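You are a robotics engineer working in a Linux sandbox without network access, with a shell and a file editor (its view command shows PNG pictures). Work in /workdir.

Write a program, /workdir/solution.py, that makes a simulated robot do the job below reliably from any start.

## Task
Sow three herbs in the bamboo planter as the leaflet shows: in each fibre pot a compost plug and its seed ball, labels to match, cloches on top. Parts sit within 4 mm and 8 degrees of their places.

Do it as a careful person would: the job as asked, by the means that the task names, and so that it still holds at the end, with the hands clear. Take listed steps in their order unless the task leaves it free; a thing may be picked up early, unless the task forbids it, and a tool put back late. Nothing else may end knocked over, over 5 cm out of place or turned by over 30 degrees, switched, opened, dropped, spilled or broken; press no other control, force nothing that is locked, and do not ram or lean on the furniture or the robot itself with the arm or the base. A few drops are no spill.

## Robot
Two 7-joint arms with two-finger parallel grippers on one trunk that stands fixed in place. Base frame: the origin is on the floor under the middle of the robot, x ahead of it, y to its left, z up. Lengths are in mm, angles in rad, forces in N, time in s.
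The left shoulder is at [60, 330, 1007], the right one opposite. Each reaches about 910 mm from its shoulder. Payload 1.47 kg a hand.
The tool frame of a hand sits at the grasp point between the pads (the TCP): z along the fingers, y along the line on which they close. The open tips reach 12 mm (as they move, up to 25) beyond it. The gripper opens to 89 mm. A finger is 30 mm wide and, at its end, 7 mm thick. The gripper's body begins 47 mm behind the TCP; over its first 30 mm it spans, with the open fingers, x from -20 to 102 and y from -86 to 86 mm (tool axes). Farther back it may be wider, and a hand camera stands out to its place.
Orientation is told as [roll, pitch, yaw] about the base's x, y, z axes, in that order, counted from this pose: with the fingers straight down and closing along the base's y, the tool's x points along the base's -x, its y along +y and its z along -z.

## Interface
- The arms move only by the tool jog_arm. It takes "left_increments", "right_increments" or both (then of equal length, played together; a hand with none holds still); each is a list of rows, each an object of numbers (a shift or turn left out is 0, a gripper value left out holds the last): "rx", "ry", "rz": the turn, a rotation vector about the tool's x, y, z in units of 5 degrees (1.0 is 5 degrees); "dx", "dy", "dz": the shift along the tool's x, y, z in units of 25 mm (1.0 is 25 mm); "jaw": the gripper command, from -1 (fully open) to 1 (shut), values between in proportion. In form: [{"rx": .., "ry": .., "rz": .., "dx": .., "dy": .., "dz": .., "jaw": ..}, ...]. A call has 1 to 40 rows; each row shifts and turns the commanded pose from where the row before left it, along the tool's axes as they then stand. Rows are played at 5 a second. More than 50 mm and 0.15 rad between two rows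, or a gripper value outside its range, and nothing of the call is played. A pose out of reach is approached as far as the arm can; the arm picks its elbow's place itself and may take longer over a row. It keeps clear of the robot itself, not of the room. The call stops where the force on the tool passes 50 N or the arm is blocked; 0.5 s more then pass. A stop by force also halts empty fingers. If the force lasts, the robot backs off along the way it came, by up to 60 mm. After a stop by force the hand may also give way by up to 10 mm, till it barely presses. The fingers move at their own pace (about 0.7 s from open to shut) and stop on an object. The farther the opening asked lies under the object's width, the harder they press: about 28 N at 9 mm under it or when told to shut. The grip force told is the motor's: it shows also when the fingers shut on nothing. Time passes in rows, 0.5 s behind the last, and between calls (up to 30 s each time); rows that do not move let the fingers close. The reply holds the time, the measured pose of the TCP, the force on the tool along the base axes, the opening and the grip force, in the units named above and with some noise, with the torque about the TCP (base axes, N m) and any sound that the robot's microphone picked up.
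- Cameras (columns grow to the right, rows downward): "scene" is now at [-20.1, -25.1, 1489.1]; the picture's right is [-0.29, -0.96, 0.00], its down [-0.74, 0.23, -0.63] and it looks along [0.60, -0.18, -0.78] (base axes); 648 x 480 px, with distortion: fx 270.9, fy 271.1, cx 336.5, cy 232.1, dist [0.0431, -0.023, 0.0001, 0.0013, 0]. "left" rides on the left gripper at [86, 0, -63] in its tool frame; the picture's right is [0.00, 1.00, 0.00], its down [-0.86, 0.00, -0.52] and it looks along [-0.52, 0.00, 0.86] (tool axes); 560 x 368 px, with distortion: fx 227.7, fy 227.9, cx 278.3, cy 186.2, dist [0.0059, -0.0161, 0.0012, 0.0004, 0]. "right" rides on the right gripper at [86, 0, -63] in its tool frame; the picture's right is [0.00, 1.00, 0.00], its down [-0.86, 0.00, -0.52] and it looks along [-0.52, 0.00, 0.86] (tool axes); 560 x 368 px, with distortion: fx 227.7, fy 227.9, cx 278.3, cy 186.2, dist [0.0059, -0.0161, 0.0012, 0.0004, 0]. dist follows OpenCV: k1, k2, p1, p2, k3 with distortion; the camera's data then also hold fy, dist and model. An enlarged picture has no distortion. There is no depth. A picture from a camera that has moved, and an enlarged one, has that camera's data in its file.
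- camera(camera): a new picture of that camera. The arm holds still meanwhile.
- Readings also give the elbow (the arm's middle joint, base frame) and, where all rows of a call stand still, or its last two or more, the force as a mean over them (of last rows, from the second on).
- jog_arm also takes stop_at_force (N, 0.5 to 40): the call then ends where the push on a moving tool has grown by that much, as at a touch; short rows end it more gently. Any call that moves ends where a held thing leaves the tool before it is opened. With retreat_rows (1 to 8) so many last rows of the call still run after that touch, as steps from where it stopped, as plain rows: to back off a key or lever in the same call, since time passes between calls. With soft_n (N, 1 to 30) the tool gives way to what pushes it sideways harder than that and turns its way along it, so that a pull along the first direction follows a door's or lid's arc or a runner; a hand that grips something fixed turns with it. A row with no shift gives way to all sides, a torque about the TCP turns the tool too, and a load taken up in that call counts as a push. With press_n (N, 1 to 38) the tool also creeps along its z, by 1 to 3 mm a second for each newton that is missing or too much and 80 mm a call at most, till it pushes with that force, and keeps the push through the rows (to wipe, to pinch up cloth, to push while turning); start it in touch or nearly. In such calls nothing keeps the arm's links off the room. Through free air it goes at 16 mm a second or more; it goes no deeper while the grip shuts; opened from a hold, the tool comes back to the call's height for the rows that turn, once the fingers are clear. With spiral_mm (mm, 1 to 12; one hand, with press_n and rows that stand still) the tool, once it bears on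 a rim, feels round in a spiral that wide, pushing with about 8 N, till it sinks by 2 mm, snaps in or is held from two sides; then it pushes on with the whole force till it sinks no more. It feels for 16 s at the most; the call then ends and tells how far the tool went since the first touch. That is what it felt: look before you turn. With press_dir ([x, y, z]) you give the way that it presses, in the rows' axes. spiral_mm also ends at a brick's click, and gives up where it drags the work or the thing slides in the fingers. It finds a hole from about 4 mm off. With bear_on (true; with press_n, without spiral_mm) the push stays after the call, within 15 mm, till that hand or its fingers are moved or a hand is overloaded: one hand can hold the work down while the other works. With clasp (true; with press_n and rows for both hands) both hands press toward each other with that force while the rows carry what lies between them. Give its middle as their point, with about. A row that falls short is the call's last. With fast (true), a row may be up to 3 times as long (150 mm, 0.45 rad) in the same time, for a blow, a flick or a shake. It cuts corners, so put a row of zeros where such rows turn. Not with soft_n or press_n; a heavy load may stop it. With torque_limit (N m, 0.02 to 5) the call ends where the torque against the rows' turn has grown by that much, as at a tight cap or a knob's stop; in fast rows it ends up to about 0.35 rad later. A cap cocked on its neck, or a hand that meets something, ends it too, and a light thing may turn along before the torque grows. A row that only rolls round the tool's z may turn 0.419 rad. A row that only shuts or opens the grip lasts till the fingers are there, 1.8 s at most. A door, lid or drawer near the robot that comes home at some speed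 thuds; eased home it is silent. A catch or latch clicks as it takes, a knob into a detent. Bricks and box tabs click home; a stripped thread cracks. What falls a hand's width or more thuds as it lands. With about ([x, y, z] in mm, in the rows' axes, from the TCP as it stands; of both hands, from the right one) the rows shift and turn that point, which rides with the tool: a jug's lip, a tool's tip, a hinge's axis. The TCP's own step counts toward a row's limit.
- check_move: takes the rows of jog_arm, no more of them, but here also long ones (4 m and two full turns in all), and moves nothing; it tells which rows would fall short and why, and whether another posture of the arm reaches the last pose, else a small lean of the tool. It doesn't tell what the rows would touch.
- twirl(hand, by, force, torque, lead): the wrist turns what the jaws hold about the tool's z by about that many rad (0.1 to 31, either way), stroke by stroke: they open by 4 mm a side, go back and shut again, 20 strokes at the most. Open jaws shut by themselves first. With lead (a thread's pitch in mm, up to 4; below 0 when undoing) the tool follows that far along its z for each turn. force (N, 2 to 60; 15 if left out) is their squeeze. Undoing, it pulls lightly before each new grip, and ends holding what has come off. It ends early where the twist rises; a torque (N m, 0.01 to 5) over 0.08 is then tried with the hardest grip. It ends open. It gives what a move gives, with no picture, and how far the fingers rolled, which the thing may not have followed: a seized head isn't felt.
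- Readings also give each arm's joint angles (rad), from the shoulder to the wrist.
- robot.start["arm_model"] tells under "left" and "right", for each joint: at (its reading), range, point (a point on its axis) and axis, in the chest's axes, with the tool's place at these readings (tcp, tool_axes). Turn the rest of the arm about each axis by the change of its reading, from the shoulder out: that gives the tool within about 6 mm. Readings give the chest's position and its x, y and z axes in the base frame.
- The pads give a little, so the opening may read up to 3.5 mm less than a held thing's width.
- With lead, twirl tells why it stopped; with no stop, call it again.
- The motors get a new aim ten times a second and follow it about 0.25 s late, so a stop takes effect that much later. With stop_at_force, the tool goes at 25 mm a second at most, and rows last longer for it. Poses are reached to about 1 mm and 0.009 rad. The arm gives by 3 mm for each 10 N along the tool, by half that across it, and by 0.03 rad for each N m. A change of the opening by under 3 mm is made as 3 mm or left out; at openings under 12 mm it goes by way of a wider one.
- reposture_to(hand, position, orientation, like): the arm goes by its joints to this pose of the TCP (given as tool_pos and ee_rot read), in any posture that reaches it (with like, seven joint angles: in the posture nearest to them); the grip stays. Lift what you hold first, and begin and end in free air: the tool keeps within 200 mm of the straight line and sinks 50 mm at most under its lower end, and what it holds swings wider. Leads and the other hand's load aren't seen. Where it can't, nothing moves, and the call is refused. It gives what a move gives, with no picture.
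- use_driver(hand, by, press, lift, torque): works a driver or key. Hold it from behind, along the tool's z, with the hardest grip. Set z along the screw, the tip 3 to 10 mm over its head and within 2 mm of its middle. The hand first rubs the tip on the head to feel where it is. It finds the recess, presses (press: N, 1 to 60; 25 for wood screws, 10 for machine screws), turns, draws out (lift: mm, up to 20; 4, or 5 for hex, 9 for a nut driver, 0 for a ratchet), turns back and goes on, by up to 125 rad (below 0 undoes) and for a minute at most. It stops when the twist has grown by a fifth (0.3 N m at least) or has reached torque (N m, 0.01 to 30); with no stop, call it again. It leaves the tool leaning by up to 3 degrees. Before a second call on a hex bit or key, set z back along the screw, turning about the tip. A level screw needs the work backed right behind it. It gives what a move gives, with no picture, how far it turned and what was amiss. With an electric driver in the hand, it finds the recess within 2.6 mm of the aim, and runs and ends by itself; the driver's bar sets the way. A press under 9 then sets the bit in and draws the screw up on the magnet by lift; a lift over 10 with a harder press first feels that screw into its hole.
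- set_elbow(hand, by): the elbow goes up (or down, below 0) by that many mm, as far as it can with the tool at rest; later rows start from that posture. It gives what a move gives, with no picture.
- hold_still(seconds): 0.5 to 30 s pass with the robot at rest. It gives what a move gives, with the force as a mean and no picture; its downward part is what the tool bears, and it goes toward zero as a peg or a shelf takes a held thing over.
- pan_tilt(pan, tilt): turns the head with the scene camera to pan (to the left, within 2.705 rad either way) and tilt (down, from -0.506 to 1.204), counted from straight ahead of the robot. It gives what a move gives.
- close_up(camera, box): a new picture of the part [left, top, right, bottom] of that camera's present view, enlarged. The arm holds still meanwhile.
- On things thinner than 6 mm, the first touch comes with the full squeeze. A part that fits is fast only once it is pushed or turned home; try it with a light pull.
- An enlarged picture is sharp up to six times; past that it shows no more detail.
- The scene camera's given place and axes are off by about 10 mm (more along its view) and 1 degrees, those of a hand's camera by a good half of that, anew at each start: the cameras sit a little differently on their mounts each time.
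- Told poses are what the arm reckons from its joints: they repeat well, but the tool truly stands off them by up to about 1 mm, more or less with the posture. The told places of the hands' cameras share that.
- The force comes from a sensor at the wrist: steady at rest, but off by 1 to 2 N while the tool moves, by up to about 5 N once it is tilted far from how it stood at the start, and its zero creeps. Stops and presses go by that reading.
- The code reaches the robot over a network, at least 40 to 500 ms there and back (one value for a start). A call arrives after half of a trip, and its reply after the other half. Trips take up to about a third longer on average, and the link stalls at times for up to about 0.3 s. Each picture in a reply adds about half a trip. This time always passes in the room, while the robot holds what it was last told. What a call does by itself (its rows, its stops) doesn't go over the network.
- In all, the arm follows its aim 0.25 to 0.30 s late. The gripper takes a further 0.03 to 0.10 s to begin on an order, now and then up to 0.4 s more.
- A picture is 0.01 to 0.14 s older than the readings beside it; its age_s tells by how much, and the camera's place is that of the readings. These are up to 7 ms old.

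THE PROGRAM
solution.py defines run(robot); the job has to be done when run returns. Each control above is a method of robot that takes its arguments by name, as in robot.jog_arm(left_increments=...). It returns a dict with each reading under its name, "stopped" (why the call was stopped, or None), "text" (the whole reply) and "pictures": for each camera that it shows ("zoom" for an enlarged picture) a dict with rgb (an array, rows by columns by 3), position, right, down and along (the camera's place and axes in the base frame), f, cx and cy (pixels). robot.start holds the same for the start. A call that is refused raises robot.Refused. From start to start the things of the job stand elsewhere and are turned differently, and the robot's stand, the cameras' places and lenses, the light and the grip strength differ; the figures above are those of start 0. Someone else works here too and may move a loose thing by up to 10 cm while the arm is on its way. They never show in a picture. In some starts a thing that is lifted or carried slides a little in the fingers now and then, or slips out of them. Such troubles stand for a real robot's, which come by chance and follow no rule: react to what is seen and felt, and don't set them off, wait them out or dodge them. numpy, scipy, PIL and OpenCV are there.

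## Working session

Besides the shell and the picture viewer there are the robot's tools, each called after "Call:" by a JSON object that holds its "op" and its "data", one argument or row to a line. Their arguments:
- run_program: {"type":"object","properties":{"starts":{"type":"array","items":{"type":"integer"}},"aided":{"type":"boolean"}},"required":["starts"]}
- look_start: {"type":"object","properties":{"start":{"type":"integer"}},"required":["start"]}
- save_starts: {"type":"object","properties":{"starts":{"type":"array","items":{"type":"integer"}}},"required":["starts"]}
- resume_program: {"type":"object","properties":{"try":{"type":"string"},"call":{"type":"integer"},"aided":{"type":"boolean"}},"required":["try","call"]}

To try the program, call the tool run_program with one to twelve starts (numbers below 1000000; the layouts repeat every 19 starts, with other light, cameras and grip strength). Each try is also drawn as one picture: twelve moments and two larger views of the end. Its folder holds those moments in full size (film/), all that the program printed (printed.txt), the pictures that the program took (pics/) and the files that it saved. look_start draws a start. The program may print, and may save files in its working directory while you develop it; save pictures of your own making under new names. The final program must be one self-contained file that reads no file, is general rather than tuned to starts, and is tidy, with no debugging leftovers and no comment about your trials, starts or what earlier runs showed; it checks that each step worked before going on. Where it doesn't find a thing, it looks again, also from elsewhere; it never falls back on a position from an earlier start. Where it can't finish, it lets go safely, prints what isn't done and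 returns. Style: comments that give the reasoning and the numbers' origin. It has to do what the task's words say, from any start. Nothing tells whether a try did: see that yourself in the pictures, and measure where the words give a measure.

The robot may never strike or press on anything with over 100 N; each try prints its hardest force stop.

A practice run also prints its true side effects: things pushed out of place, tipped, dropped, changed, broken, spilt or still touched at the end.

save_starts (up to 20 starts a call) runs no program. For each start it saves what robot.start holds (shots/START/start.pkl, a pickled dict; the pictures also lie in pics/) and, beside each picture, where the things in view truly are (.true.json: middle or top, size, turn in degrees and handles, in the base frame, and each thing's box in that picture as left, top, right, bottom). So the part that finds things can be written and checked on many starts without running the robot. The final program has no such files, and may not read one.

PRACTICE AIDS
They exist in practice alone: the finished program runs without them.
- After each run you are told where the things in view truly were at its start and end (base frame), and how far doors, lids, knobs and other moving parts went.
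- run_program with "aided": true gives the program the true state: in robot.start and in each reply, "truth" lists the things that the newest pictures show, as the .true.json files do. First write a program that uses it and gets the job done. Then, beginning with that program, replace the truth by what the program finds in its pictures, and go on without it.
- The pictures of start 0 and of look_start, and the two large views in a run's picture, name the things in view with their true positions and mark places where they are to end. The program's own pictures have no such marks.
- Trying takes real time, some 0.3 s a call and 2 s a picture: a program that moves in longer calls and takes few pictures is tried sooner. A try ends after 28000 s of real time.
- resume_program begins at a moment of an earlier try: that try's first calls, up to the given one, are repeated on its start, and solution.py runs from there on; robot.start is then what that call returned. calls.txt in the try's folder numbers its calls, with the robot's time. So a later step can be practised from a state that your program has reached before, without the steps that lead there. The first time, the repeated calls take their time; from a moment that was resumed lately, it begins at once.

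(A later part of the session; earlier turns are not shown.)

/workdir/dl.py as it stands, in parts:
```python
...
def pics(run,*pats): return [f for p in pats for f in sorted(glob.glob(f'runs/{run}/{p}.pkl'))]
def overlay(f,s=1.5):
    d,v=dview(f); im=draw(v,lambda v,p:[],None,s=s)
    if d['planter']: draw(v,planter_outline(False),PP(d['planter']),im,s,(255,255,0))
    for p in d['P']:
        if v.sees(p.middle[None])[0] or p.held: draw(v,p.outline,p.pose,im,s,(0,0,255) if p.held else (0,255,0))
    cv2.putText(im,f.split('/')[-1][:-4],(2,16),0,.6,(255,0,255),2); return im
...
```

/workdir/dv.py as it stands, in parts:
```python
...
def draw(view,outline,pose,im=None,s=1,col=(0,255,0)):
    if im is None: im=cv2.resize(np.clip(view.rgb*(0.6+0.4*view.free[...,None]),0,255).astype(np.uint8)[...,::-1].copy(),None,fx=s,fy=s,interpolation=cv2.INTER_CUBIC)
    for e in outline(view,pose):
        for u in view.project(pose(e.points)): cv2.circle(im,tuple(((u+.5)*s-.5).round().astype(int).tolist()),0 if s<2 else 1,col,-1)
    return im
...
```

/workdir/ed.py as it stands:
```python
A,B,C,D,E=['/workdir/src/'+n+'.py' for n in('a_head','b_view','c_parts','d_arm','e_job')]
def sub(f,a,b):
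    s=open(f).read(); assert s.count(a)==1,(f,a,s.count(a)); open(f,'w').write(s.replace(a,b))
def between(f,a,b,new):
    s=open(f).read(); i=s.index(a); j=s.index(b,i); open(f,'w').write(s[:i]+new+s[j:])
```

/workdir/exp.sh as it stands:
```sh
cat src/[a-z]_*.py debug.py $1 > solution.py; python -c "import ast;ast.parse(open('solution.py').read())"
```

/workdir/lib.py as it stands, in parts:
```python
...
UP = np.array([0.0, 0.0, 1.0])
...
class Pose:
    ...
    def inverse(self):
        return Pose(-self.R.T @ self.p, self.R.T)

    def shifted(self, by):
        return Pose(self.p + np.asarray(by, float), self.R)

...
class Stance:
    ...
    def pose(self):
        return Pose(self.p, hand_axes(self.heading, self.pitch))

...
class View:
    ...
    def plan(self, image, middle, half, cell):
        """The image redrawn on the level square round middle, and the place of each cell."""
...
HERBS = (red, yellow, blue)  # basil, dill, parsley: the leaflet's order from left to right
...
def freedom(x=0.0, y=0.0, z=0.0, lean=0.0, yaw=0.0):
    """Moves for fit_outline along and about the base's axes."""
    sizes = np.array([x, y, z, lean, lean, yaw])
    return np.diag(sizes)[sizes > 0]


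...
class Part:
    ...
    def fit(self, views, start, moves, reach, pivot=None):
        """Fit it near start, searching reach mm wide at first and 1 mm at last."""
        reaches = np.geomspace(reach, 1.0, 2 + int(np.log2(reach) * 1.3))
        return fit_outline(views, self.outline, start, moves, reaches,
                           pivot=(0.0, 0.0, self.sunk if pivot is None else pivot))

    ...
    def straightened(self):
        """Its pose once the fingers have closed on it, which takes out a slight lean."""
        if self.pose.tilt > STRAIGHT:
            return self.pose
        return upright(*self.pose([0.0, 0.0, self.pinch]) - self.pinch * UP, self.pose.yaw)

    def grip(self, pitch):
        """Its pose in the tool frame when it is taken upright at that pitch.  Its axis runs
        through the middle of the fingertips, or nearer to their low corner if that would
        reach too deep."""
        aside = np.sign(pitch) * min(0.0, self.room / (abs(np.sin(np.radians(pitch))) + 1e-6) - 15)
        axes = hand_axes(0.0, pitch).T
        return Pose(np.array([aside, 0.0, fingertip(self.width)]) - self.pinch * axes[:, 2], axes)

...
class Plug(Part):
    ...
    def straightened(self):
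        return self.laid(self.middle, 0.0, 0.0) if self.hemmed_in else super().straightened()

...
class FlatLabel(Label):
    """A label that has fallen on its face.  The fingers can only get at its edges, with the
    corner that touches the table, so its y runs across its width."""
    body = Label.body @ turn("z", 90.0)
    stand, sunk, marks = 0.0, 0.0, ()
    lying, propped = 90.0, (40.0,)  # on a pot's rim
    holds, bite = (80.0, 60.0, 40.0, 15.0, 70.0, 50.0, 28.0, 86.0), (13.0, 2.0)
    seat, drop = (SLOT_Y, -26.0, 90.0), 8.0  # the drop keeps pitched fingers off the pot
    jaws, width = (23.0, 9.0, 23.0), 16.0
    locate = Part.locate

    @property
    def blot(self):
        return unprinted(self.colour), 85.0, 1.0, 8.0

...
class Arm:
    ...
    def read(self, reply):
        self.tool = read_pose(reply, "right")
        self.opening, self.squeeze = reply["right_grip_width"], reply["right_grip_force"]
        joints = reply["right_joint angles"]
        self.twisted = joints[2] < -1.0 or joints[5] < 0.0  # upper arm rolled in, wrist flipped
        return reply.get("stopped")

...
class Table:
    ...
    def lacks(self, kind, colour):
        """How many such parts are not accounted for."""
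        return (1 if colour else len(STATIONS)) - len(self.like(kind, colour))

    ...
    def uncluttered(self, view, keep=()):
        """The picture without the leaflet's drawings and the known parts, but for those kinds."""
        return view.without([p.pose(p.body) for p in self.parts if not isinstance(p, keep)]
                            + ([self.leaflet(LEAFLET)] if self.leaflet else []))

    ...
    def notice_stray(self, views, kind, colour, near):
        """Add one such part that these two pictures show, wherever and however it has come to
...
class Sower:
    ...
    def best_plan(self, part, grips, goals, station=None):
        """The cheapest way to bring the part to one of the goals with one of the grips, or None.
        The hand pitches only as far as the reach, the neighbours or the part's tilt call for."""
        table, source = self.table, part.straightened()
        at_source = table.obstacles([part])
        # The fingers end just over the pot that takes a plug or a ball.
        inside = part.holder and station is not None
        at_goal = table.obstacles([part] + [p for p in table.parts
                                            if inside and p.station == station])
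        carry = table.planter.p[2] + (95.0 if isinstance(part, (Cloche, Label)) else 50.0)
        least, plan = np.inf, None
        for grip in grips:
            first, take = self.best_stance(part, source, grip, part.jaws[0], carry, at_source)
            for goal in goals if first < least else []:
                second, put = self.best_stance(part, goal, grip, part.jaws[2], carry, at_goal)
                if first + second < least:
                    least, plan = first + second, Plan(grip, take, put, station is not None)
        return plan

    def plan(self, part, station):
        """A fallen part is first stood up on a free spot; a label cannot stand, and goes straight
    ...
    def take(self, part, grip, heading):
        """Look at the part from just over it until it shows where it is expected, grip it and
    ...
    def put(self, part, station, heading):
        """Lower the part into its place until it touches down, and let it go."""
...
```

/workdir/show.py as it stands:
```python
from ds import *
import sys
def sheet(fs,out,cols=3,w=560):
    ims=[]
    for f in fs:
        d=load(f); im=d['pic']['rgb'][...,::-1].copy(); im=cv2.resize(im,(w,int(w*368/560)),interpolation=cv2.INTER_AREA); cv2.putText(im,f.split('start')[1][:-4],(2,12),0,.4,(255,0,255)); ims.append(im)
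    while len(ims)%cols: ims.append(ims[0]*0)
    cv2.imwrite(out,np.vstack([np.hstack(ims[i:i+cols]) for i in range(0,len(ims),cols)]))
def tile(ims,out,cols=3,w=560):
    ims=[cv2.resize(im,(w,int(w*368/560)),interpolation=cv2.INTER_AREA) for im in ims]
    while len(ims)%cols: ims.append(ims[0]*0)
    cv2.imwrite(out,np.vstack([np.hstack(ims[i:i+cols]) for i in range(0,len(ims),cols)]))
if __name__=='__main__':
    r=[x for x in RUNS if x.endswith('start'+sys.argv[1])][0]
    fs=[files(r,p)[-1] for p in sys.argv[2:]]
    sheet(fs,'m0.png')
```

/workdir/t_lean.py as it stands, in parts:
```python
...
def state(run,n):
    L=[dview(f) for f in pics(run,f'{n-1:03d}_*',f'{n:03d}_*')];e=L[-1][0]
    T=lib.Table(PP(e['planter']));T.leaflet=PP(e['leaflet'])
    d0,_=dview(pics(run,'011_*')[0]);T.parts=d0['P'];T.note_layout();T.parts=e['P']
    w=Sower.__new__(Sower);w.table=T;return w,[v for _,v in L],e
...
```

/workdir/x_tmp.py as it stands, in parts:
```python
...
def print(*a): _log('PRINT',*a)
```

```bash
cd /workdir; cat > t_x.py <<'EOF'
from t_lean import *
w,views,e=state('042_start9',63);T=w.table
col=[c for c in HERBS if T.lacks(Label,c)][0]
T.notice_stray(views,Label,col,e['pose'][0]);p=T.parts[-1];T.parts.remove(p)
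vs=[T.uncluttered(v,(Pot,Plug)) for v in views];f=p.fit(vs,p.pose,freedom(1,1,1,1,1),1.5,46.5);print(p,type(p),f.match,f.seen,T.planter.inverse()(p.pose([[0,0,0],[0,0,93]])).round())
ims=[draw(v,p.outline,p.pose,None,1.5,(0,255,0)) for v in views];tile(ims,'m0.png',2,640)
EOF
python t_x.py
```

```text
blue label <class 'lib.FlatLabel'> 0.3962655601659751 0.7799352750809061 [[  15.  -47.   33.]
 [  47. -104.  -33.]]
```

View /workdir/m0.png

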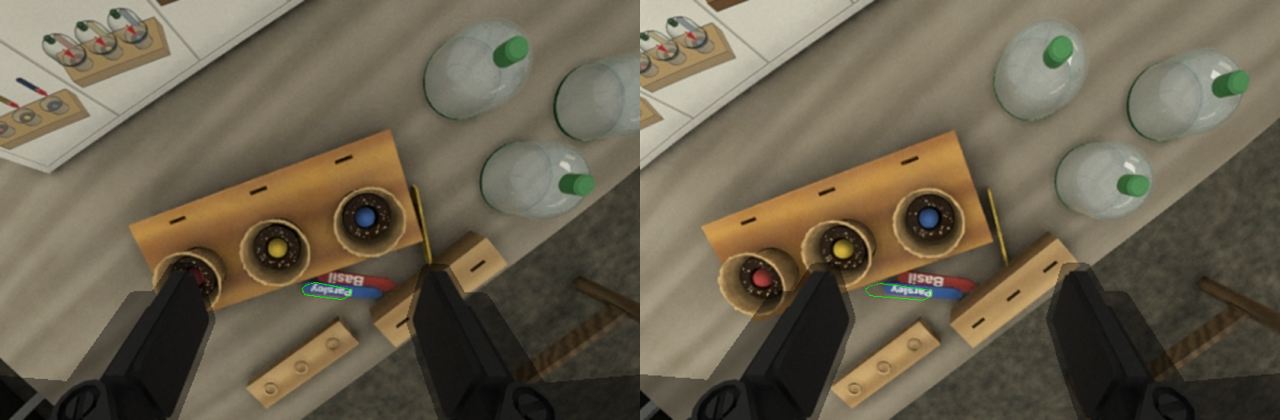

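```bash
cd /workdir; python - <<'EOF'
import glob,re,numpy as np
ms=[]
for d in glob.glob('runs/0[4-6]*'):
    try: L=open(d+'/log.txt').read()
    except: continue
    flat={int(f.split('/')[-1][:3]) for f in glob.glob(d+'/*_FlatLabel_take.pkl')}
    for m in re.finditer(r'fit (\d+) \w+ label m ([\d.]+) seen ([\d.]+).*est-true \[([^\]]*)\]',L):
        if int(m[1]) in flat: ms.append((float(m[2]),np.linalg.norm([float(x) for x in m[4].split()])))
ms=np.array(ms);print(len(ms));print('good',np.sort(ms[ms[:,1]<3,0])[:14]);print('bad',np.sort(ms[ms[:,1]>=3,0])[-14:])
EOF
```

```text
70
good [0.   0.   0.71 0.8  0.8  0.81 0.82 0.83 0.85 0.85 0.88 0.92 0.93 0.93]
bad [0.17 0.18 0.23 0.23 0.52 1.   1.  ]
```

```bash
cd /workdir; python - <<'EOF'
from ed import *
sub(C,'''    stand, sunk, marks = 0.0, 0.0, ()
''','''    stand, sunk, marks = 0.0, 0.0, ()
    least_match = 0.7  # one half of it can pass for the whole at a steep tilt
''')
EOF
cat src/[a-z]_*.py > lib.py; rm -rf src_v8; cp -r src src_v8; (echo "_SAB={'label':1};_SEED=5;_LO=3;_HI=12;_STOP='cloche'"; cat x_sab.py) > x_tmp.py; sh exp.sh x_tmp.py
```

```text
(no output)
```

Call:
{"op": "run_program", "data": {
  "starts": [1,9,11,3,8,17],
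  "aided": true
}}

```text
start 1: the program ran to its end; ended at 500 s after 253 calls; force stops 0; side effects: none; picture: runs/066_start1/film.png
truly, at the start (base frame, mm): bamboo planter middle [675.0, -230.0, 757.0], turned -47.0 degrees; fibre pot middle [362.0, -131.0, 769.0], turned -35.0 degrees; compost plug middle [315.0, -64.0, 761.0], turned -23.0 degrees; red seed ball middle [555.0, -277.0, 761.0], turned -31.0 degrees; red basil label middle [649.0, -365.0, 794.0], turned -45.0 degrees; clear cloche middle [747.0, -478.0, 780.0], turned -50.0 degrees; fibre pot middle [450.0, -68.0, 769.0], turned -31.0 degrees; compost plug middle [389.0, -17.0, 761.0], turned -42.0 degrees; yellow seed ball middle [470.0, -225.0, 761.0], turned -31.0 degrees; yellow dill label middle [684.0, -401.0, 794.0], turned -45.0 degrees; clear cloche middle [818.0, -401.0, 780.0], turned -51.0 degrees; fibre pot middle [550.0, -27.0, 769.0], turned -31.0 degrees; compost plug middle [479.0, 78.0, 761.0], turned -43.0 degrees; blue seed ball middle [512.0, -251.0, 761.0], turned -31.0 degrees; blue parsley label middle [614.0, -330.0, 794.0], turned -45.0 degrees; clear cloche middle [842.0, -550.0, 780.0], turned -50.0 degrees
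truly, at the end (base frame, mm): bamboo planter middle [675.0, -230.0, 757.0], turned -47.0 degrees; fibre pot middle [607.0, -173.0, 777.0], turned -34.0 degrees; compost plug middle [608.0, -173.0, 772.0], turned -26.0 degrees; red seed ball middle [607.0, -173.0, 791.0], turned -1.0 degrees; red basil label middle [663.0, -320.0, 741.0], turned -142.0 degrees; clear cloche middle [747.0, -478.0, 780.0], turned -50.0 degrees; fibre pot middle [667.0, -238.0, 777.0], turned -30.0 degrees; compost plug middle [728.0, -301.0, 772.0], turned -30.0 degrees; yellow seed ball middle [668.0, -237.0, 791.0], turned -31.0 degrees; yellow dill label middle [711.0, -198.0, 794.0], turned -47.0 degrees; clear cloche middle [818.0, -401.0, 780.0], turned -51.0 degrees; fibre pot middle [728.0, -301.0, 777.0], turned -29.0 degrees; compost plug middle [669.0, -238.0, 772.0], turned -42.0 degrees; blue seed ball middle [728.0, -301.0, 791.0], turned -31.0 degrees; blue parsley label middle [771.0, -263.0, 794.0], turned -47.0 degrees; clear cloche middle [842.0, -550.0, 780.0], turned -50.0 degrees

start 9: the program ran to its end; ended at 485 s after 258 calls; force stops 0; side effects: none; picture: runs/066_start9/film.png
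truly, at the start (base frame, mm): bamboo planter middle [664.0, -217.0, 757.0], turned -67.0 degrees; fibre pot middle [385.0, -145.0, 769.0], turned -38.0 degrees; compost plug middle [327.0, -76.0, 761.0], turned -36.0 degrees; red seed ball middle [525.0, -286.0, 761.0], turned -47.0 degrees; red basil label middle [604.0, -395.0, 794.0], turned -45.0 degrees; clear cloche middle [733.0, -472.0, 780.0], turned -45.0 degrees; fibre pot middle [498.0, -103.0, 769.0], turned -45.0 degrees; compost plug middle [382.0, -27.0, 761.0], turned -54.0 degrees; yellow seed ball middle [457.0, -213.0, 761.0], turned -47.0 degrees; yellow dill label middle [639.0, -430.0, 794.0], turned -45.0 degrees; clear cloche middle [829.0, -396.0, 780.0], turned -47.0 degrees; fibre pot middle [605.0, 23.0, 769.0], turned -51.0 degrees; compost plug middle [432.0, 36.0, 761.0], turned -54.0 degrees; blue seed ball middle [491.0, -249.0, 761.0], turned -47.0 degrees; blue parsley label middle [569.0, -359.0, 794.0], turned -45.0 degrees; clear cloche middle [817.0, -536.0, 780.0], turned -37.0 degrees
truly, at the end (base frame, mm): bamboo planter middle [664.0, -217.0, 757.0], turned -67.0 degrees; fibre pot middle [620.0, -142.0, 777.0], turned -43.0 degrees; compost plug middle [620.0, -142.0, 772.0], turned -38.0 degrees; red seed ball middle [620.0, -142.0, 791.0], turned -17.0 degrees; red basil label middle [673.0, -117.0, 794.0], turned -67.0 degrees; clear cloche middle [733.0, -472.0, 780.0], turned -45.0 degrees; fibre pot middle [690.0, -302.0, 777.0], turned -45.0 degrees; compost plug middle [690.0, -303.0, 772.0], turned -23.0 degrees; yellow seed ball middle [655.0, -223.0, 791.0], turned -47.0 degrees; yellow dill label middle [707.0, -198.0, 794.0], turned -67.0 degrees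; clear cloche middle [829.0, -396.0, 780.0], turned -47.0 degrees; fibre pot middle [654.0, -221.0, 777.0], turned -51.0 degrees; compost plug middle [654.0, -222.0, 772.0], turned -53.0 degrees; blue seed ball middle [689.0, -303.0, 791.0], turned -48.0 degrees; blue parsley label middle [741.0, -281.0, 794.0], turned -67.0 degrees; clear cloche middle [817.0, -536.0, 780.0], turned -37.0 degrees

start 11: the program ran to its end; ended at 588 s after 284 calls; force stops 0; side effects: none; picture: runs/066_start11/film.png
truly, at the start (base frame, mm): bamboo planter middle [650.0, -212.0, 757.0], turned -49.0 degrees; fibre pot middle [417.0, -152.0, 769.0], turned -44.0 degrees; compost plug middle [360.0, 12.0, 761.0], turned -50.0 degrees; red seed ball middle [550.0, -283.0, 761.0], turned -49.0 degrees; red basil label middle [614.0, -384.0, 794.0], turned -45.0 degrees; clear cloche middle [742.0, -451.0, 780.0], turned -40.0 degrees; fibre pot middle [482.0, -105.0, 769.0], turned -45.0 degrees; compost plug middle [384.0, -65.0, 761.0], turned -51.0 degrees; yellow seed ball middle [484.0, -207.0, 761.0], turned -49.0 degrees; yellow dill label middle [649.0, -419.0, 794.0], turned -45.0 degrees; clear cloche middle [833.0, -375.0, 780.0], turned -32.0 degrees; fibre pot middle [543.0, -30.0, 769.0], turned -50.0 degrees; compost plug middle [451.0, 71.0, 761.0], turned -30.0 degrees; blue seed ball middle [517.0, -245.0, 761.0], turned -49.0 degrees; blue parsley label middle [578.0, -349.0, 794.0], turned -45.0 degrees; clear cloche middle [887.0, -526.0, 780.0], turned -57.0 degrees
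truly, at the end (base frame, mm): bamboo planter middle [650.0, -212.0, 757.0], turned -49.0 degrees; fibre pot middle [643.0, -218.0, 777.0], turned -44.0 degrees; compost plug middle [585.0, -153.0, 772.0], turned -52.0 degrees; red seed ball middle [586.0, -153.0, 791.0], turned -64.0 degrees; red basil label middle [629.0, -114.0, 794.0], turned -49.0 degrees; clear cloche middle [742.0, -451.0, 780.0], turned -40.0 degrees; fibre pot middle [585.0, -153.0, 777.0], turned -79.0 degrees; compost plug middle [700.0, -286.0, 772.0], turned -53.0 degrees; yellow seed ball middle [643.0, -219.0, 791.0], turned -49.0 degrees; yellow dill label middle [686.0, -181.0, 794.0], turned -49.0 degrees; clear cloche middle [833.0, -375.0, 780.0], turned -32.0 degrees; fibre pot middle [701.0, -286.0, 777.0], turned -51.0 degrees; compost plug middle [642.0, -219.0, 772.0], turned -30.0 degrees; blue seed ball middle [700.0, -286.0, 791.0], turned -64.0 degrees; blue parsley label middle [743.0, -248.0, 794.0], turned -49.0 degrees; clear cloche middle [887.0, -526.0, 780.0], turned -57.0 degrees

start 3: the program ran to its end; ended at 407 s after 225 calls; force stops 0; side effects: none; picture: runs/066_start3/film.png
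truly, at the start (base frame, mm): bamboo planter middle [659.0, -210.0, 757.0], turned -38.0 degrees; fibre pot middle [410.0, -175.0, 769.0], turned -47.0 degrees; compost plug middle [315.0, -103.0, 761.0], turned -37.0 degrees; red seed ball middle [547.0, -287.0, 761.0], turned -28.0 degrees; red basil label middle [650.0, -374.0, 794.0], turned -42.0 degrees; clear cloche middle [742.0, -470.0, 780.0], turned -43.0 degrees; fibre pot middle [481.0, -95.0, 769.0], turned -35.0 degrees; compost plug middle [379.0, -71.0, 761.0], turned -55.0 degrees; yellow seed ball middle [459.0, -239.0, 761.0], turned -28.0 degrees; yellow dill label middle [687.0, -407.0, 794.0], turned -42.0 degrees; clear cloche middle [803.0, -366.0, 780.0], turned -19.0 degrees; fibre pot middle [565.0, 23.0, 769.0], turned -71.0 degrees; compost plug middle [448.0, 67.0, 761.0], turned -58.0 degrees; blue seed ball middle [503.0, -263.0, 761.0], turned -28.0 degrees; blue parsley label middle [613.0, -340.0, 794.0], turned -42.0 degrees; clear cloche middle [895.0, -510.0, 780.0], turned -22.0 degrees
truly, at the end (base frame, mm): bamboo planter middle [659.0, -210.0, 757.0], turned -38.0 degrees; fibre pot middle [653.0, -219.0, 777.0], turned -48.0 degrees; compost plug middle [582.0, -165.0, 772.0], turned -36.0 degrees; red seed ball middle [582.0, -164.0, 791.0], turned 1.0 degrees; red basil label middle [629.0, -158.0, 775.0], turned 0.0 degrees; clear cloche middle [742.0, -470.0, 780.0], turned -43.0 degrees; fibre pot middle [721.0, -273.0, 777.0], turned -34.0 degrees; compost plug middle [720.0, -274.0, 772.0], turned -88.0 degrees; yellow seed ball middle [653.0, -219.0, 791.0], turned -27.0 degrees; yellow dill label middle [688.0, -173.0, 794.0], turned -38.0 degrees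; clear cloche middle [803.0, -366.0, 780.0], turned -19.0 degrees; fibre pot middle [583.0, -165.0, 777.0], turned -72.0 degrees; compost plug middle [652.0, -219.0, 772.0], turned -62.0 degrees; blue seed ball middle [722.0, -274.0, 791.0], turned -28.0 degrees; blue parsley label middle [757.0, -228.0, 794.0], turned -38.0 degrees; clear cloche middle [895.0, -510.0, 780.0], turned -22.0 degrees

start 8: the program ran to its end; ended at 439 s after 254 calls; force stops 0; side effects: none; picture: runs/066_start8/film.png
truly, at the start (base frame, mm): bamboo planter middle [659.0, -216.0, 757.0], turned -43.0 degrees; fibre pot middle [388.0, -172.0, 769.0], turned -46.0 degrees; compost plug middle [347.0, -93.0, 761.0], turned -31.0 degrees; red seed ball middle [552.0, -273.0, 761.0], turned -42.0 degrees; red basil label middle [654.0, -378.0, 794.0], turned -42.0 degrees; clear cloche middle [751.0, -473.0, 780.0], turned -46.0 degrees; fibre pot middle [492.0, -104.0, 769.0], turned -38.0 degrees; compost plug middle [401.0, -52.0, 761.0], turned -40.0 degrees; yellow seed ball middle [478.0, -207.0, 761.0], turned -42.0 degrees; yellow dill label middle [691.0, -411.0, 794.0], turned -42.0 degrees; clear cloche middle [883.0, -345.0, 780.0], turned -69.0 degrees; fibre pot middle [539.0, -25.0, 769.0], turned -60.0 degrees; compost plug middle [466.0, 55.0, 761.0], turned -60.0 degrees; blue seed ball middle [515.0, -240.0, 761.0], turned -42.0 degrees; blue parsley label middle [617.0, -344.0, 794.0], turned -42.0 degrees; clear cloche middle [849.0, -520.0, 780.0], turned -31.0 degrees
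truly, at the end (base frame, mm): bamboo planter middle [659.0, -216.0, 757.0], turned -43.0 degrees; fibre pot middle [588.0, -163.0, 777.0], turned -46.0 degrees; compost plug middle [652.0, -224.0, 772.0], turned -28.0 degrees; red seed ball middle [588.0, -163.0, 791.0], turned -73.0 degrees; red basil label middle [625.0, -122.0, 794.0], turned -43.0 degrees; clear cloche middle [751.0, -473.0, 780.0], turned -46.0 degrees; fibre pot middle [715.0, -285.0, 777.0], turned -23.0 degrees; compost plug middle [716.0, -284.0, 772.0], turned -89.0 degrees; yellow seed ball middle [652.0, -224.0, 791.0], turned -42.0 degrees; yellow dill label middle [689.0, -184.0, 794.0], turned -43.0 degrees; clear cloche middle [883.0, -345.0, 780.0], turned -69.0 degrees; fibre pot middle [651.0, -224.0, 777.0], turned -60.0 degrees; compost plug middle [588.0, -163.0, 772.0], turned -60.0 degrees; blue seed ball middle [714.0, -286.0, 791.0], turned -80.0 degrees; blue parsley label middle [755.0, -243.0, 794.0], turned -43.0 degrees; clear cloche middle [849.0, -520.0, 780.0], turned -31.0 degrees

start 17: the program ran to its end; ended at 586 s after 278 calls; force stops 0; side effects: none; picture: runs/066_start17/film.png
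truly, at the start (base frame, mm): bamboo planter middle [684.0, -216.0, 757.0], turned -50.0 degrees; fibre pot middle [366.0, -121.0, 769.0], turned -41.0 degrees; compost plug middle [329.0, -39.0, 761.0], turned -54.0 degrees; red seed ball middle [548.0, -289.0, 761.0], turned -46.0 degrees; red basil label middle [668.0, -376.0, 794.0], turned -42.0 degrees; clear cloche middle [751.0, -529.0, 780.0], turned -42.0 degrees; fibre pot middle [489.0, -99.0, 769.0], turned -39.0 degrees; compost plug middle [413.0, -60.0, 761.0], turned -52.0 degrees; yellow seed ball middle [479.0, -217.0, 761.0], turned -46.0 degrees; yellow dill label middle [706.0, -409.0, 794.0], turned -42.0 degrees; clear cloche middle [864.0, -355.0, 780.0], turned -53.0 degrees; fibre pot middle [567.0, -45.0, 769.0], turned -44.0 degrees; compost plug middle [482.0, 53.0, 761.0], turned -43.0 degrees; blue seed ball middle [514.0, -253.0, 761.0], turned -46.0 degrees; blue parsley label middle [631.0, -342.0, 794.0], turned -42.0 degrees; clear cloche middle [907.0, -473.0, 780.0], turned -57.0 degrees
truly, at the end (base frame, mm): bamboo planter middle [684.0, -216.0, 757.0], turned -50.0 degrees; fibre pot middle [620.0, -155.0, 777.0], turned -9.0 degrees; compost plug middle [620.0, -154.0, 772.0], turned -55.0 degrees; red seed ball middle [619.0, -153.0, 791.0], turned -31.0 degrees; red basil label middle [662.0, -119.0, 794.0], turned -50.0 degrees; clear cloche middle [751.0, -529.0, 780.0], turned -42.0 degrees; fibre pot middle [732.0, -291.0, 777.0], turned -38.0 degrees; compost plug middle [732.0, -290.0, 772.0], turned -55.0 degrees; yellow seed ball middle [676.0, -222.0, 791.0], turned -46.0 degrees; yellow dill label middle [721.0, -186.0, 794.0], turned -50.0 degrees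; clear cloche middle [864.0, -355.0, 780.0], turned -53.0 degrees; fibre pot middle [676.0, -222.0, 777.0], turned -47.0 degrees; compost plug middle [676.0, -222.0, 772.0], turned -42.0 degrees; blue seed ball middle [733.0, -290.0, 791.0], turned -46.0 degrees; blue parsley label middle [775.0, -256.0, 794.0], turned -50.0 degrees; clear cloche middle [907.0, -473.0, 780.0], turned -57.0 degrees
```

```bash
cd /workdir; python sm.py 066 | cut -c1-520; python - <<'EOF'
from dl import *
fs=[]
for s in (1,3):
    a=pics(f'066_start{s}','*_search');fs+=[a[0],a[-1]]
print(fs)
tile([overlay(f) for f in fs],'m0.png',2,600)
EOF
```

```text
start1 n 15 pot:1.8/1 plug:1.1/1 ball:0.6/0 label:1.8/3 centre 2 notdone 4
      39:2: fibre pot is not where it was. | 48:Pot [521  -85 739] 0 | 198:SAB | 200:1: red label slipped out of fingers. | 209:FlatLabel [ 619  -294  740] 90 | 209:The hand finds no red label that it can get at.
start11 n 15 pot:1.4/0 plug:0.6/1 ball:0.9/0 label:1.2/4 centre 0 notdone 0
      22:3: fibre pot is not where it was. | 31:Pot [438 -57 738] 0 | 191:SAB | 193:1: red label slipped out of fingers. | 202:FlatLabel [ 609 -346  739] 90 | 202:The hand finds no red label that it can get at. | 266:FlatLabel [481 -43 739] 90
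start17 n 15 pot:0.8/1 plug:1.4/1 ball:1.7/0 label:1.8/2 centre 1 notdone 0
      22:3: fibre pot is not where it was. | 31:Pot [616  37 738] 0 | 191:SAB | 193:1: red label slipped out of fingers. | 202:FlatLabel [ 647 -330   739] 53 | 221:FlatLabel [456 -72 739] 90
start3 n 15 pot:1.1/0 plug:1.4/1 ball:1.4/0 label:1.6/3 centre 0 notdone 4
      173:SAB | 175:1: red label slipped out of fingers. | 184:FlatLabel [ 628 -203  774] 90 | 184:The hand finds no red label that it can get at.
start8 n 15 pot:0.6/1 plug:0.9/1 ball:2.0/0 label:1.9/4 centre 1 notdone 0
      176:SAB | 178:1: red label slipped out of fingers. | 187:FlatLabel [ 709 -186  774] 90
start9 n 15 pot:1.4/0 plug:0.6/1 ball:1.5/0 label:1.3/4 centre 0 notdone 0
      164:SAB | 165:1: red label slipped out of fingers. | 174:FlatLabel [ 677 -148  786] 120 | 193:FlatLabel [384  -48 740] 90
['runs/066_start1/017_search.pkl', 'runs/066_start1/053_search.pkl', 'runs/066_start3/046_search.pkl', 'runs/066_start3/047_search.pkl']
```

View /workdir/m0.png

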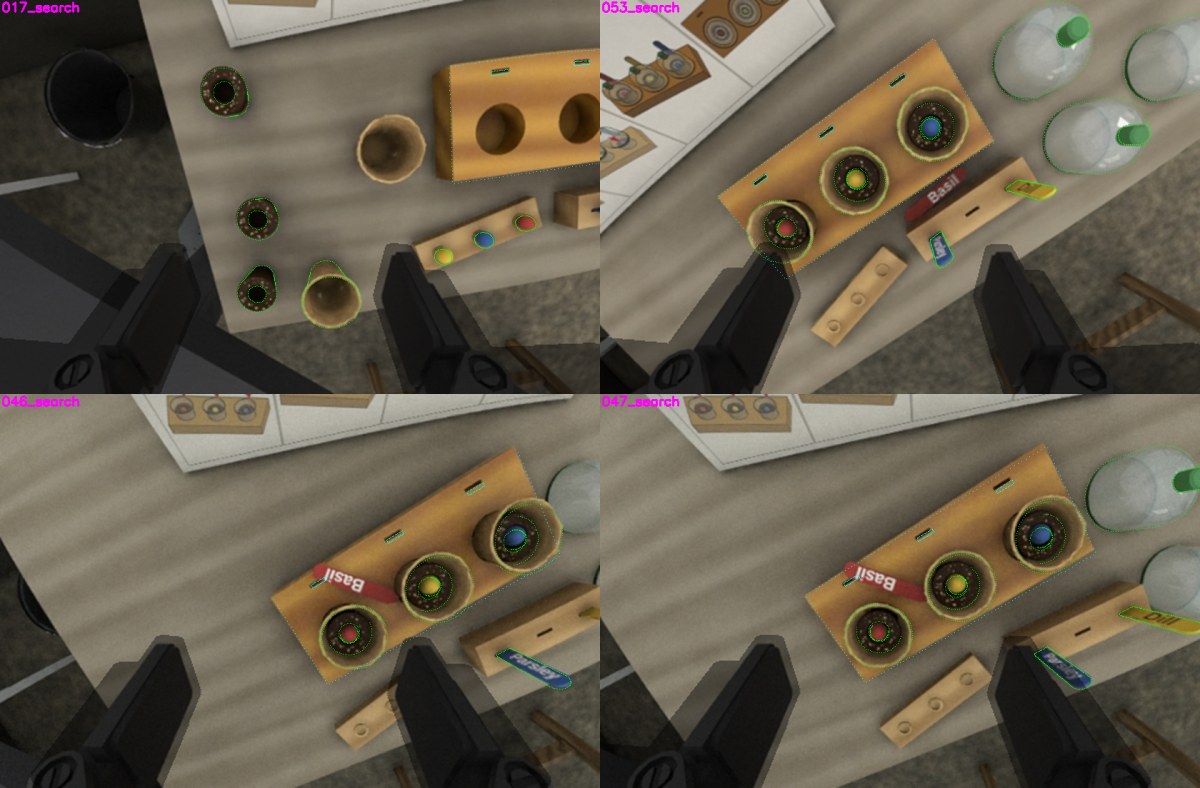

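```bash
cd /workdir; cat > t_x.py <<'EOF'
from t_lean import *
for run,n in(('066_start3',47),('066_start1',53),('065_start1',57),('065_start9',48)):
    w,views,e=state(run,n);T=w.table
    r=T.notice_stray(views,Label,red,e['pose'][0])
    pl=w.plan(T.parts[-1],0);print(run,pl and (round(pl.take.pitch),round(pl.put.pitch),pl.seats,pl.grip.inverse()([0,0,20]).round()))
EOF
python t_x.py; python - <<'EOF'
from ed import *
sub(E,'''        table, source = self.table, part.straightened()
        at_source''','''        table, source = self.table, part.straightened()
        if isinstance(part, FlatLabel):  # the fingertips may touch what it lies on
            source = source.shifted(4.0 * UP)
        at_source''')
EOF
cat src/[a-z]_*.py > lib.py; python t_x.py
```

```text
066_start3 None
066_start1 None
065_start1 (2, 48, False, array([-12.,   0.,  54.]))
065_start9 (0, 0, False, array([-3.,  0., 99.]))
066_start3 (-36, 54, True, array([10.,  0., 71.]))
066_start1 None
065_start1 (2, 48, False, array([-12.,   0.,  54.]))
065_start9 (0, 0, False, array([-3.,  0., 99.]))
```

```bash
cd /workdir; rm -rf src_v8; cp -r src src_v8; (echo "_SAB={'label':1,'cloche':1};_SEED=5;_LO=3;_HI=12;_STOP='none'"; cat x_sab.py) > x_tmp.py; sh exp.sh x_tmp.py
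```

```text
(no output)
```

Call:
{"op": "run_program", "data": {
  "starts": [3,5,6,10,12,15],
  "aided": true
}}

```text
start 3: the program ran to its end; ended at 714 s after 377 calls; force stops 0; side effects: none; picture: runs/067_start3/film.png
truly, at the start (base frame, mm): bamboo planter middle [659.0, -210.0, 757.0], turned -38.0 degrees; fibre pot middle [410.0, -175.0, 769.0], turned -47.0 degrees; compost plug middle [315.0, -103.0, 761.0], turned -37.0 degrees; red seed ball middle [547.0, -287.0, 761.0], turned -28.0 degrees; red basil label middle [650.0, -374.0, 794.0], turned -42.0 degrees; clear cloche middle [742.0, -470.0, 780.0], turned -43.0 degrees; fibre pot middle [481.0, -95.0, 769.0], turned -35.0 degrees; compost plug middle [379.0, -71.0, 761.0], turned -55.0 degrees; yellow seed ball middle [459.0, -239.0, 761.0], turned -28.0 degrees; yellow dill label middle [687.0, -407.0, 794.0], turned -42.0 degrees; clear cloche middle [803.0, -366.0, 780.0], turned -19.0 degrees; fibre pot middle [565.0, 23.0, 769.0], turned -71.0 degrees; compost plug middle [448.0, 67.0, 761.0], turned -58.0 degrees; blue seed ball middle [503.0, -263.0, 761.0], turned -28.0 degrees; blue parsley label middle [613.0, -340.0, 794.0], turned -42.0 degrees; clear cloche middle [895.0, -510.0, 780.0], turned -22.0 degrees
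truly, at the end (base frame, mm): bamboo planter middle [659.0, -210.0, 757.0], turned -38.0 degrees; fibre pot middle [653.0, -219.0, 777.0], turned -48.0 degrees; compost plug middle [584.0, -164.0, 772.0], turned -35.0 degrees; red seed ball middle [583.0, -164.0, 791.0], turned 2.0 degrees; red basil label middle [617.0, -121.0, 794.0], turned -38.0 degrees; clear cloche middle [584.0, -165.0, 814.0], turned -43.0 degrees; fibre pot middle [722.0, -274.0, 777.0], turned -34.0 degrees; compost plug middle [722.0, -273.0, 772.0], turned -88.0 degrees; yellow seed ball middle [652.0, -219.0, 791.0], turned -28.0 degrees; yellow dill label middle [688.0, -173.0, 794.0], turned -38.0 degrees; clear cloche middle [861.0, -439.0, 772.0], turned -19.0 degrees; fibre pot middle [583.0, -164.0, 777.0], turned -70.0 degrees; compost plug middle [653.0, -220.0, 772.0], turned -62.0 degrees; blue seed ball middle [722.0, -274.0, 791.0], turned -28.0 degrees; blue parsley label middle [758.0, -228.0, 794.0], turned -38.0 degrees; clear cloche middle [652.0, -219.0, 814.0], turned -37.0 degrees

start 5: the program ran to its end; ended at 452 s after 236 calls; force stops 0; side effects: none; picture: runs/067_start5/film.png
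truly, at the start (base frame, mm): bamboo planter middle [661.0, -236.0, 757.0], turned -56.0 degrees; fibre pot middle [401.0, -163.0, 769.0], turned -74.0 degrees; compost plug middle [332.0, -100.0, 761.0], turned -69.0 degrees; red seed ball middle [523.0, -323.0, 761.0], turned -45.0 degrees; red basil label middle [626.0, -393.0, 794.0], turned -48.0 degrees; clear cloche middle [746.0, -492.0, 780.0], turned -47.0 degrees; fibre pot middle [492.0, -119.0, 769.0], turned -37.0 degrees; compost plug middle [376.0, -37.0, 761.0], turned -45.0 degrees; yellow seed ball middle [452.0, -252.0, 761.0], turned -45.0 degrees; yellow dill label middle [659.0, -430.0, 794.0], turned -48.0 degrees; clear cloche middle [855.0, -355.0, 780.0], turned -39.0 degrees; fibre pot middle [604.0, 12.0, 769.0], turned -55.0 degrees; compost plug middle [519.0, 75.0, 761.0], turned -23.0 degrees; blue seed ball middle [487.0, -287.0, 761.0], turned -45.0 degrees; blue parsley label middle [592.0, -356.0, 794.0], turned -48.0 degrees; clear cloche middle [837.0, -564.0, 780.0], turned -51.0 degrees
truly, at the end (base frame, mm): bamboo planter middle [661.0, -236.0, 757.0], turned -56.0 degrees; fibre pot middle [602.0, -169.0, 777.0], turned -75.0 degrees; compost plug middle [701.0, -316.0, 772.0], turned -71.0 degrees; red seed ball middle [603.0, -169.0, 791.0], turned -45.0 degrees; red basil label middle [583.0, -266.0, 741.0], turned 23.0 degrees; clear cloche middle [746.0, -492.0, 780.0], turned -47.0 degrees; fibre pot middle [700.0, -315.0, 777.0], turned -40.0 degrees; compost plug middle [652.0, -243.0, 772.0], turned -44.0 degrees; yellow seed ball middle [652.0, -242.0, 791.0], turned -45.0 degrees; yellow dill label middle [698.0, -211.0, 794.0], turned -56.0 degrees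; clear cloche middle [855.0, -355.0, 780.0], turned -39.0 degrees; fibre pot middle [652.0, -241.0, 777.0], turned -55.0 degrees; compost plug middle [604.0, -169.0, 772.0], turned -21.0 degrees; blue seed ball middle [701.0, -316.0, 791.0], turned -45.0 degrees; blue parsley label middle [747.0, -285.0, 794.0], turned -56.0 degrees; clear cloche middle [837.0, -564.0, 780.0], turned -51.0 degrees

start 6: the program ran to its end; ended at 906 s after 457 calls; force stops 0; side effects: none; picture: runs/067_start6/film.png
truly, at the start (base frame, mm): bamboo planter middle [642.0, -233.0, 757.0], turned -33.0 degrees; fibre pot middle [408.0, -159.0, 769.0], turned -52.0 degrees; compost plug middle [311.0, -74.0, 761.0], turned -54.0 degrees; red seed ball middle [523.0, -292.0, 761.0], turned -43.0 degrees; red basil label middle [611.0, -388.0, 794.0], turned -47.0 degrees; clear cloche middle [761.0, -519.0, 780.0], turned -35.0 degrees; fibre pot middle [469.0, -92.0, 769.0], turned -43.0 degrees; compost plug middle [375.0, -39.0, 761.0], turned -60.0 degrees; yellow seed ball middle [450.0, -224.0, 761.0], turned -43.0 degrees; yellow dill label middle [644.0, -425.0, 794.0], turned -47.0 degrees; clear cloche middle [900.0, -318.0, 780.0], turned -34.0 degrees; fibre pot middle [526.0, -19.0, 769.0], turned -56.0 degrees; compost plug middle [444.0, 28.0, 761.0], turned -14.0 degrees; blue seed ball middle [486.0, -258.0, 761.0], turned -43.0 degrees; blue parsley label middle [577.0, -351.0, 794.0], turned -47.0 degrees; clear cloche middle [893.0, -490.0, 780.0], turned -41.0 degrees
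truly, at the end (base frame, mm): bamboo planter middle [642.0, -233.0, 757.0], turned -33.0 degrees; fibre pot middle [637.0, -241.0, 777.0], turned -51.0 degrees; compost plug middle [561.0, -194.0, 772.0], turned -52.0 degrees; red seed ball middle [562.0, -194.0, 791.0], turned 2.0 degrees; red basil label middle [592.0, -147.0, 794.0], turned -35.0 degrees; clear cloche middle [561.0, -194.0, 814.0], turned -35.0 degrees; fibre pot middle [711.0, -289.0, 777.0], turned -75.0 degrees; compost plug middle [637.0, -242.0, 772.0], turned -60.0 degrees; yellow seed ball middle [636.0, -242.0, 791.0], turned -44.0 degrees; yellow dill label middle [668.0, -193.0, 794.0], turned -33.0 degrees; fibre pot middle [563.0, -194.0, 777.0], turned -56.0 degrees; compost plug middle [711.0, -289.0, 772.0], turned -16.0 degrees; blue seed ball middle [709.0, -290.0, 791.0], turned -73.0 degrees; blue parsley label middle [741.0, -242.0, 794.0], turned -33.0 degrees; clear cloche middle [635.0, -241.0, 814.0], turned -56.0 degrees; seed ball board middle [487.0, -259.0, 747.0], turned -43.0 degrees

start 10: the program ran to its end; ended at 721 s after 371 calls; force stops 0; side effects: none; picture: runs/067_start10/film.png
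truly, at the start (base frame, mm): bamboo planter middle [670.0, -227.0, 757.0], turned -50.0 degrees; fibre pot middle [415.0, -174.0, 769.0], turned -55.0 degrees; compost plug middle [300.0, -90.0, 761.0], turned -59.0 degrees; red seed ball middle [547.0, -307.0, 761.0], turned -44.0 degrees; red basil label middle [637.0, -409.0, 794.0], turned -53.0 degrees; clear cloche middle [759.0, -525.0, 780.0], turned -56.0 degrees; fibre pot middle [489.0, -102.0, 769.0], turned -54.0 degrees; compost plug middle [372.0, -40.0, 761.0], turned -29.0 degrees; yellow seed ball middle [475.0, -237.0, 761.0], turned -44.0 degrees; yellow dill label middle [667.0, -449.0, 794.0], turned -53.0 degrees; clear cloche middle [848.0, -341.0, 780.0], turned -53.0 degrees; fibre pot middle [556.0, -9.0, 769.0], turned -28.0 degrees; compost plug middle [461.0, 73.0, 761.0], turned -20.0 degrees; blue seed ball middle [511.0, -272.0, 761.0], turned -44.0 degrees; blue parsley label middle [607.0, -369.0, 794.0], turned -53.0 degrees; clear cloche middle [872.0, -472.0, 780.0], turned -40.0 degrees
truly, at the end (base frame, mm): bamboo planter middle [670.0, -227.0, 757.0], turned -50.0 degrees; fibre pot middle [605.0, -168.0, 777.0], turned -56.0 degrees; compost plug middle [606.0, -168.0, 772.0], turned -59.0 degrees; red seed ball middle [605.0, -167.0, 791.0], turned -13.0 degrees; red basil label middle [647.0, -130.0, 794.0], turned -48.0 degrees; clear cloche middle [606.0, -168.0, 814.0], turned -87.0 degrees; fibre pot middle [720.0, -301.0, 777.0], turned -54.0 degrees; compost plug middle [719.0, -301.0, 772.0], turned -28.0 degrees; yellow seed ball middle [662.0, -234.0, 791.0], turned -44.0 degrees; yellow dill label middle [705.0, -197.0, 794.0], turned -49.0 degrees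; clear cloche middle [777.0, -455.0, 772.0], turned -6.0 degrees; fibre pot middle [662.0, -233.0, 777.0], turned -29.0 degrees; compost plug middle [664.0, -235.0, 772.0], turned -22.0 degrees; blue seed ball middle [719.0, -303.0, 791.0], turned -43.0 degrees; blue parsley label middle [764.0, -264.0, 794.0], turned -50.0 degrees; clear cloche middle [662.0, -235.0, 814.0], turned -55.0 degrees

start 12: the program ran to its end; ended at 549 s after 315 calls; force stops 0; side effects: none; picture: runs/067_start12/film.png
truly, at the start (base frame, mm): bamboo planter middle [644.0, -249.0, 757.0], turned -41.0 degrees; fibre pot middle [400.0, -137.0, 769.0], turned -49.0 degrees; compost plug middle [295.0, -88.0, 761.0], turned -31.0 degrees; red seed ball middle [525.0, -323.0, 761.0], turned -48.0 degrees; red basil label middle [632.0, -412.0, 794.0], turned -34.0 degrees; clear cloche middle [739.0, -503.0, 780.0], turned -41.0 degrees; fibre pot middle [482.0, -105.0, 769.0], turned -45.0 degrees; compost plug middle [360.0, -45.0, 761.0], turned -33.0 degrees; yellow seed ball middle [459.0, -248.0, 761.0], turned -48.0 degrees; yellow dill label middle [674.0, -440.0, 794.0], turned -34.0 degrees; clear cloche middle [831.0, -384.0, 780.0], turned -44.0 degrees; fibre pot middle [621.0, -14.0, 769.0], turned -32.0 degrees; compost plug middle [457.0, 19.0, 761.0], turned -32.0 degrees; blue seed ball middle [492.0, -285.0, 761.0], turned -48.0 degrees; blue parsley label middle [590.0, -385.0, 794.0], turned -34.0 degrees; clear cloche middle [836.0, -546.0, 780.0], turned -49.0 degrees
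truly, at the end (base frame, mm): bamboo planter middle [644.0, -249.0, 757.0], turned -41.0 degrees; fibre pot middle [570.0, -200.0, 777.0], turned -50.0 degrees; compost plug middle [570.0, -200.0, 772.0], turned -27.0 degrees; red seed ball middle [571.0, -200.0, 791.0], turned -78.0 degrees; red basil label middle [609.0, -156.0, 794.0], turned -41.0 degrees; clear cloche middle [636.0, -258.0, 814.0], turned -41.0 degrees; fibre pot middle [703.0, -316.0, 777.0], turned -61.0 degrees; compost plug middle [637.0, -258.0, 772.0], turned -28.0 degrees; yellow seed ball middle [637.0, -257.0, 791.0], turned -49.0 degrees; yellow dill label middle [675.0, -213.0, 794.0], turned -41.0 degrees; clear cloche middle [570.0, -199.0, 814.0], turned -62.0 degrees; fibre pot middle [637.0, -257.0, 777.0], turned -17.0 degrees; compost plug middle [704.0, -315.0, 772.0], turned -28.0 degrees; blue seed ball middle [705.0, -315.0, 791.0], turned -49.0 degrees; blue parsley label middle [741.0, -272.0, 794.0], turned -41.0 degrees; clear cloche middle [702.0, -314.0, 814.0], turned -60.0 degrees

start 15: the program ran to its end; ended at 450 s after 236 calls; force stops 0; side effects: none; picture: runs/067_start15/film.png
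truly, at the start (base frame, mm): bamboo planter middle [666.0, -225.0, 757.0], turned -50.0 degrees; fibre pot middle [402.0, -151.0, 769.0], turned -19.0 degrees; compost plug middle [323.0, -93.0, 761.0], turned -37.0 degrees; red seed ball middle [532.0, -315.0, 761.0], turned -42.0 degrees; red basil label middle [647.0, -368.0, 794.0], turned -47.0 degrees; clear cloche middle [760.0, -516.0, 780.0], turned -30.0 degrees; fibre pot middle [485.0, -105.0, 769.0], turned -43.0 degrees; compost plug middle [398.0, -39.0, 761.0], turned -51.0 degrees; yellow seed ball middle [458.0, -249.0, 761.0], turned -42.0 degrees; yellow dill label middle [681.0, -405.0, 794.0], turned -47.0 degrees; clear cloche middle [847.0, -342.0, 780.0], turned -54.0 degrees; fibre pot middle [536.0, -9.0, 769.0], turned -54.0 degrees; compost plug middle [504.0, 77.0, 761.0], turned -22.0 degrees; blue seed ball middle [495.0, -282.0, 761.0], turned -42.0 degrees; blue parsley label middle [613.0, -332.0, 794.0], turned -47.0 degrees; clear cloche middle [908.0, -457.0, 780.0], turned -56.0 degrees
truly, at the end (base frame, mm): bamboo planter middle [666.0, -225.0, 757.0], turned -50.0 degrees; fibre pot middle [600.0, -165.0, 777.0], turned -19.0 degrees; compost plug middle [601.0, -165.0, 772.0], turned -35.0 degrees; red seed ball middle [601.0, -166.0, 791.0], turned -41.0 degrees; red basil label middle [598.0, -268.0, 741.0], turned 41.0 degrees; clear cloche middle [760.0, -516.0, 780.0], turned -30.0 degrees; fibre pot middle [716.0, -297.0, 777.0], turned -59.0 degrees; compost plug middle [715.0, -297.0, 772.0], turned -53.0 degrees; yellow seed ball middle [661.0, -232.0, 791.0], turned -47.0 degrees; yellow dill label middle [700.0, -196.0, 794.0], turned -50.0 degrees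; clear cloche middle [847.0, -342.0, 780.0], turned -54.0 degrees; fibre pot middle [658.0, -231.0, 777.0], turned -54.0 degrees; compost plug middle [659.0, -232.0, 772.0], turned -25.0 degrees; blue seed ball middle [716.0, -298.0, 791.0], turned -42.0 degrees; blue parsley label middle [758.0, -262.0, 794.0], turned -49.0 degrees; clear cloche middle [908.0, -457.0, 780.0], turned -56.0 degrees
```

```bash
cd /workdir; python sm.py 067 | cut -c1-600
```

```text
start10 n 15 pot:1.1/1 plug:0.6/1 ball:1.3/0 label:1.6/3 cloche:1.2/0 centre 0 notdone 1
      72:3: compost plug is not where it was. | 81:Plug [ 365  -137  738] 0 | 112:2: compost plug is not in its place. | 121:Plug [ 662.   -234  749] 0 1 | 188:SAB | 190:1: red label slipped out of fingers. | 199:FlatLabel [ 629 -358  739] 60 | 284:1: cloche slipped out of fingers. | 324:Cloche [ 783 -425  798] 133 | 328:1: cloche is not where it was. | 337:Cloche [ 753 -537  738] 0 | 370:The hand finds no cloche that it can get at.
start12 n 15 pot:1.9/0 plug:0.8/1 ball:1.0/0 label:2.3/3 cloche:1.0/1 centre 0 notdone 0
      171:SAB | 173:1: red label slipped out of fingers. | 182:Label [ 630 -413  747] 3 | 254:1: cloche slipped out of fingers. | 266:Cloche [ 700 -311  773] 0
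start15 n 15 pot:0.7/0 plug:1.5/1 ball:1.7/0 label:1.7/3 centre 1 notdone 4
      181:SAB | 183:1: red label slipped out of fingers. | 192:FlatLabel [ 629 -300  739] 90 | 192:The hand finds no red label that it can get at.
start3 n 15 pot:1.1/0 plug:1.0/1 ball:0.7/0 label:2.0/3 cloche:0.9/0 centre 2 notdone 1
      186:SAB | 188:1: red label slipped out of fingers. | 197:FlatLabel [ 619 -179  774] 90 | 216:FlatLabel [467 -77 740] 90 | 236:1: red label is not in its place. | 244:Label [ 618 -118  747] 3 0 | 297:SAB | 300:1: cloche slipped out of fingers. | 339:Cloche [ 844 -462  799] 133 | 375:The hand finds no cloche that it can get at.
start5 n 15 pot:1.0/0 plug:0.6/1 ball:0.7/0 label:1.2/2 centre 0 notdone 4
      22:3: fibre pot is not where it was. | 31:Pot [522 -76  738] 0 | 184:SAB | 186:1: red label slipped out of fingers. | 195:FlatLabel [ 599 -309  739] 90 | 195:The hand finds no red label that it can get at.
start6 n 15 pot:0.9/0 plug:1.4/1 ball:0.8/0 label:1.3/3 cloche:0.9/0 centre 4 notdone 1
      205:SAB | 206:1: red label slipped out of fingers. | 215:FlatLabel [ 592.   -152   785] 119 | 237:FlatLabel [450 -84 740] 90 | 290:1: red label does not go into its place. | 303:FlatLabel [448 -86 740] 90 | 322:1: red label is not in its place. | 330:Label [ 592 -145  747] 1 0 | 384:SAB | 387:1: cloche slipped out of fingers. | 426:Cloche [ 949 -239  800] 133 | 456:The hand finds no cloche that it can get at.
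```

```bash
cd /workdir; python - <<'EOF'
from dl import *
fs=[pics(f'067_start{s}','*_search')[-1] for s in (5,15,3,6)]+[pics('067_start10','*_search')[i] for i in(-3,-1)]
print(fs)
tile([overlay(f) for f in fs],'m0.png',3,560)
EOF
```

```text
['runs/067_start5/052_search.pkl', 'runs/067_start15/049_search.pkl', 'runs/067_start3/091_search.pkl', 'runs/067_start6/104_search.pkl', 'runs/067_start10/087_search.pkl', 'runs/067_start10/091_search.pkl']
```

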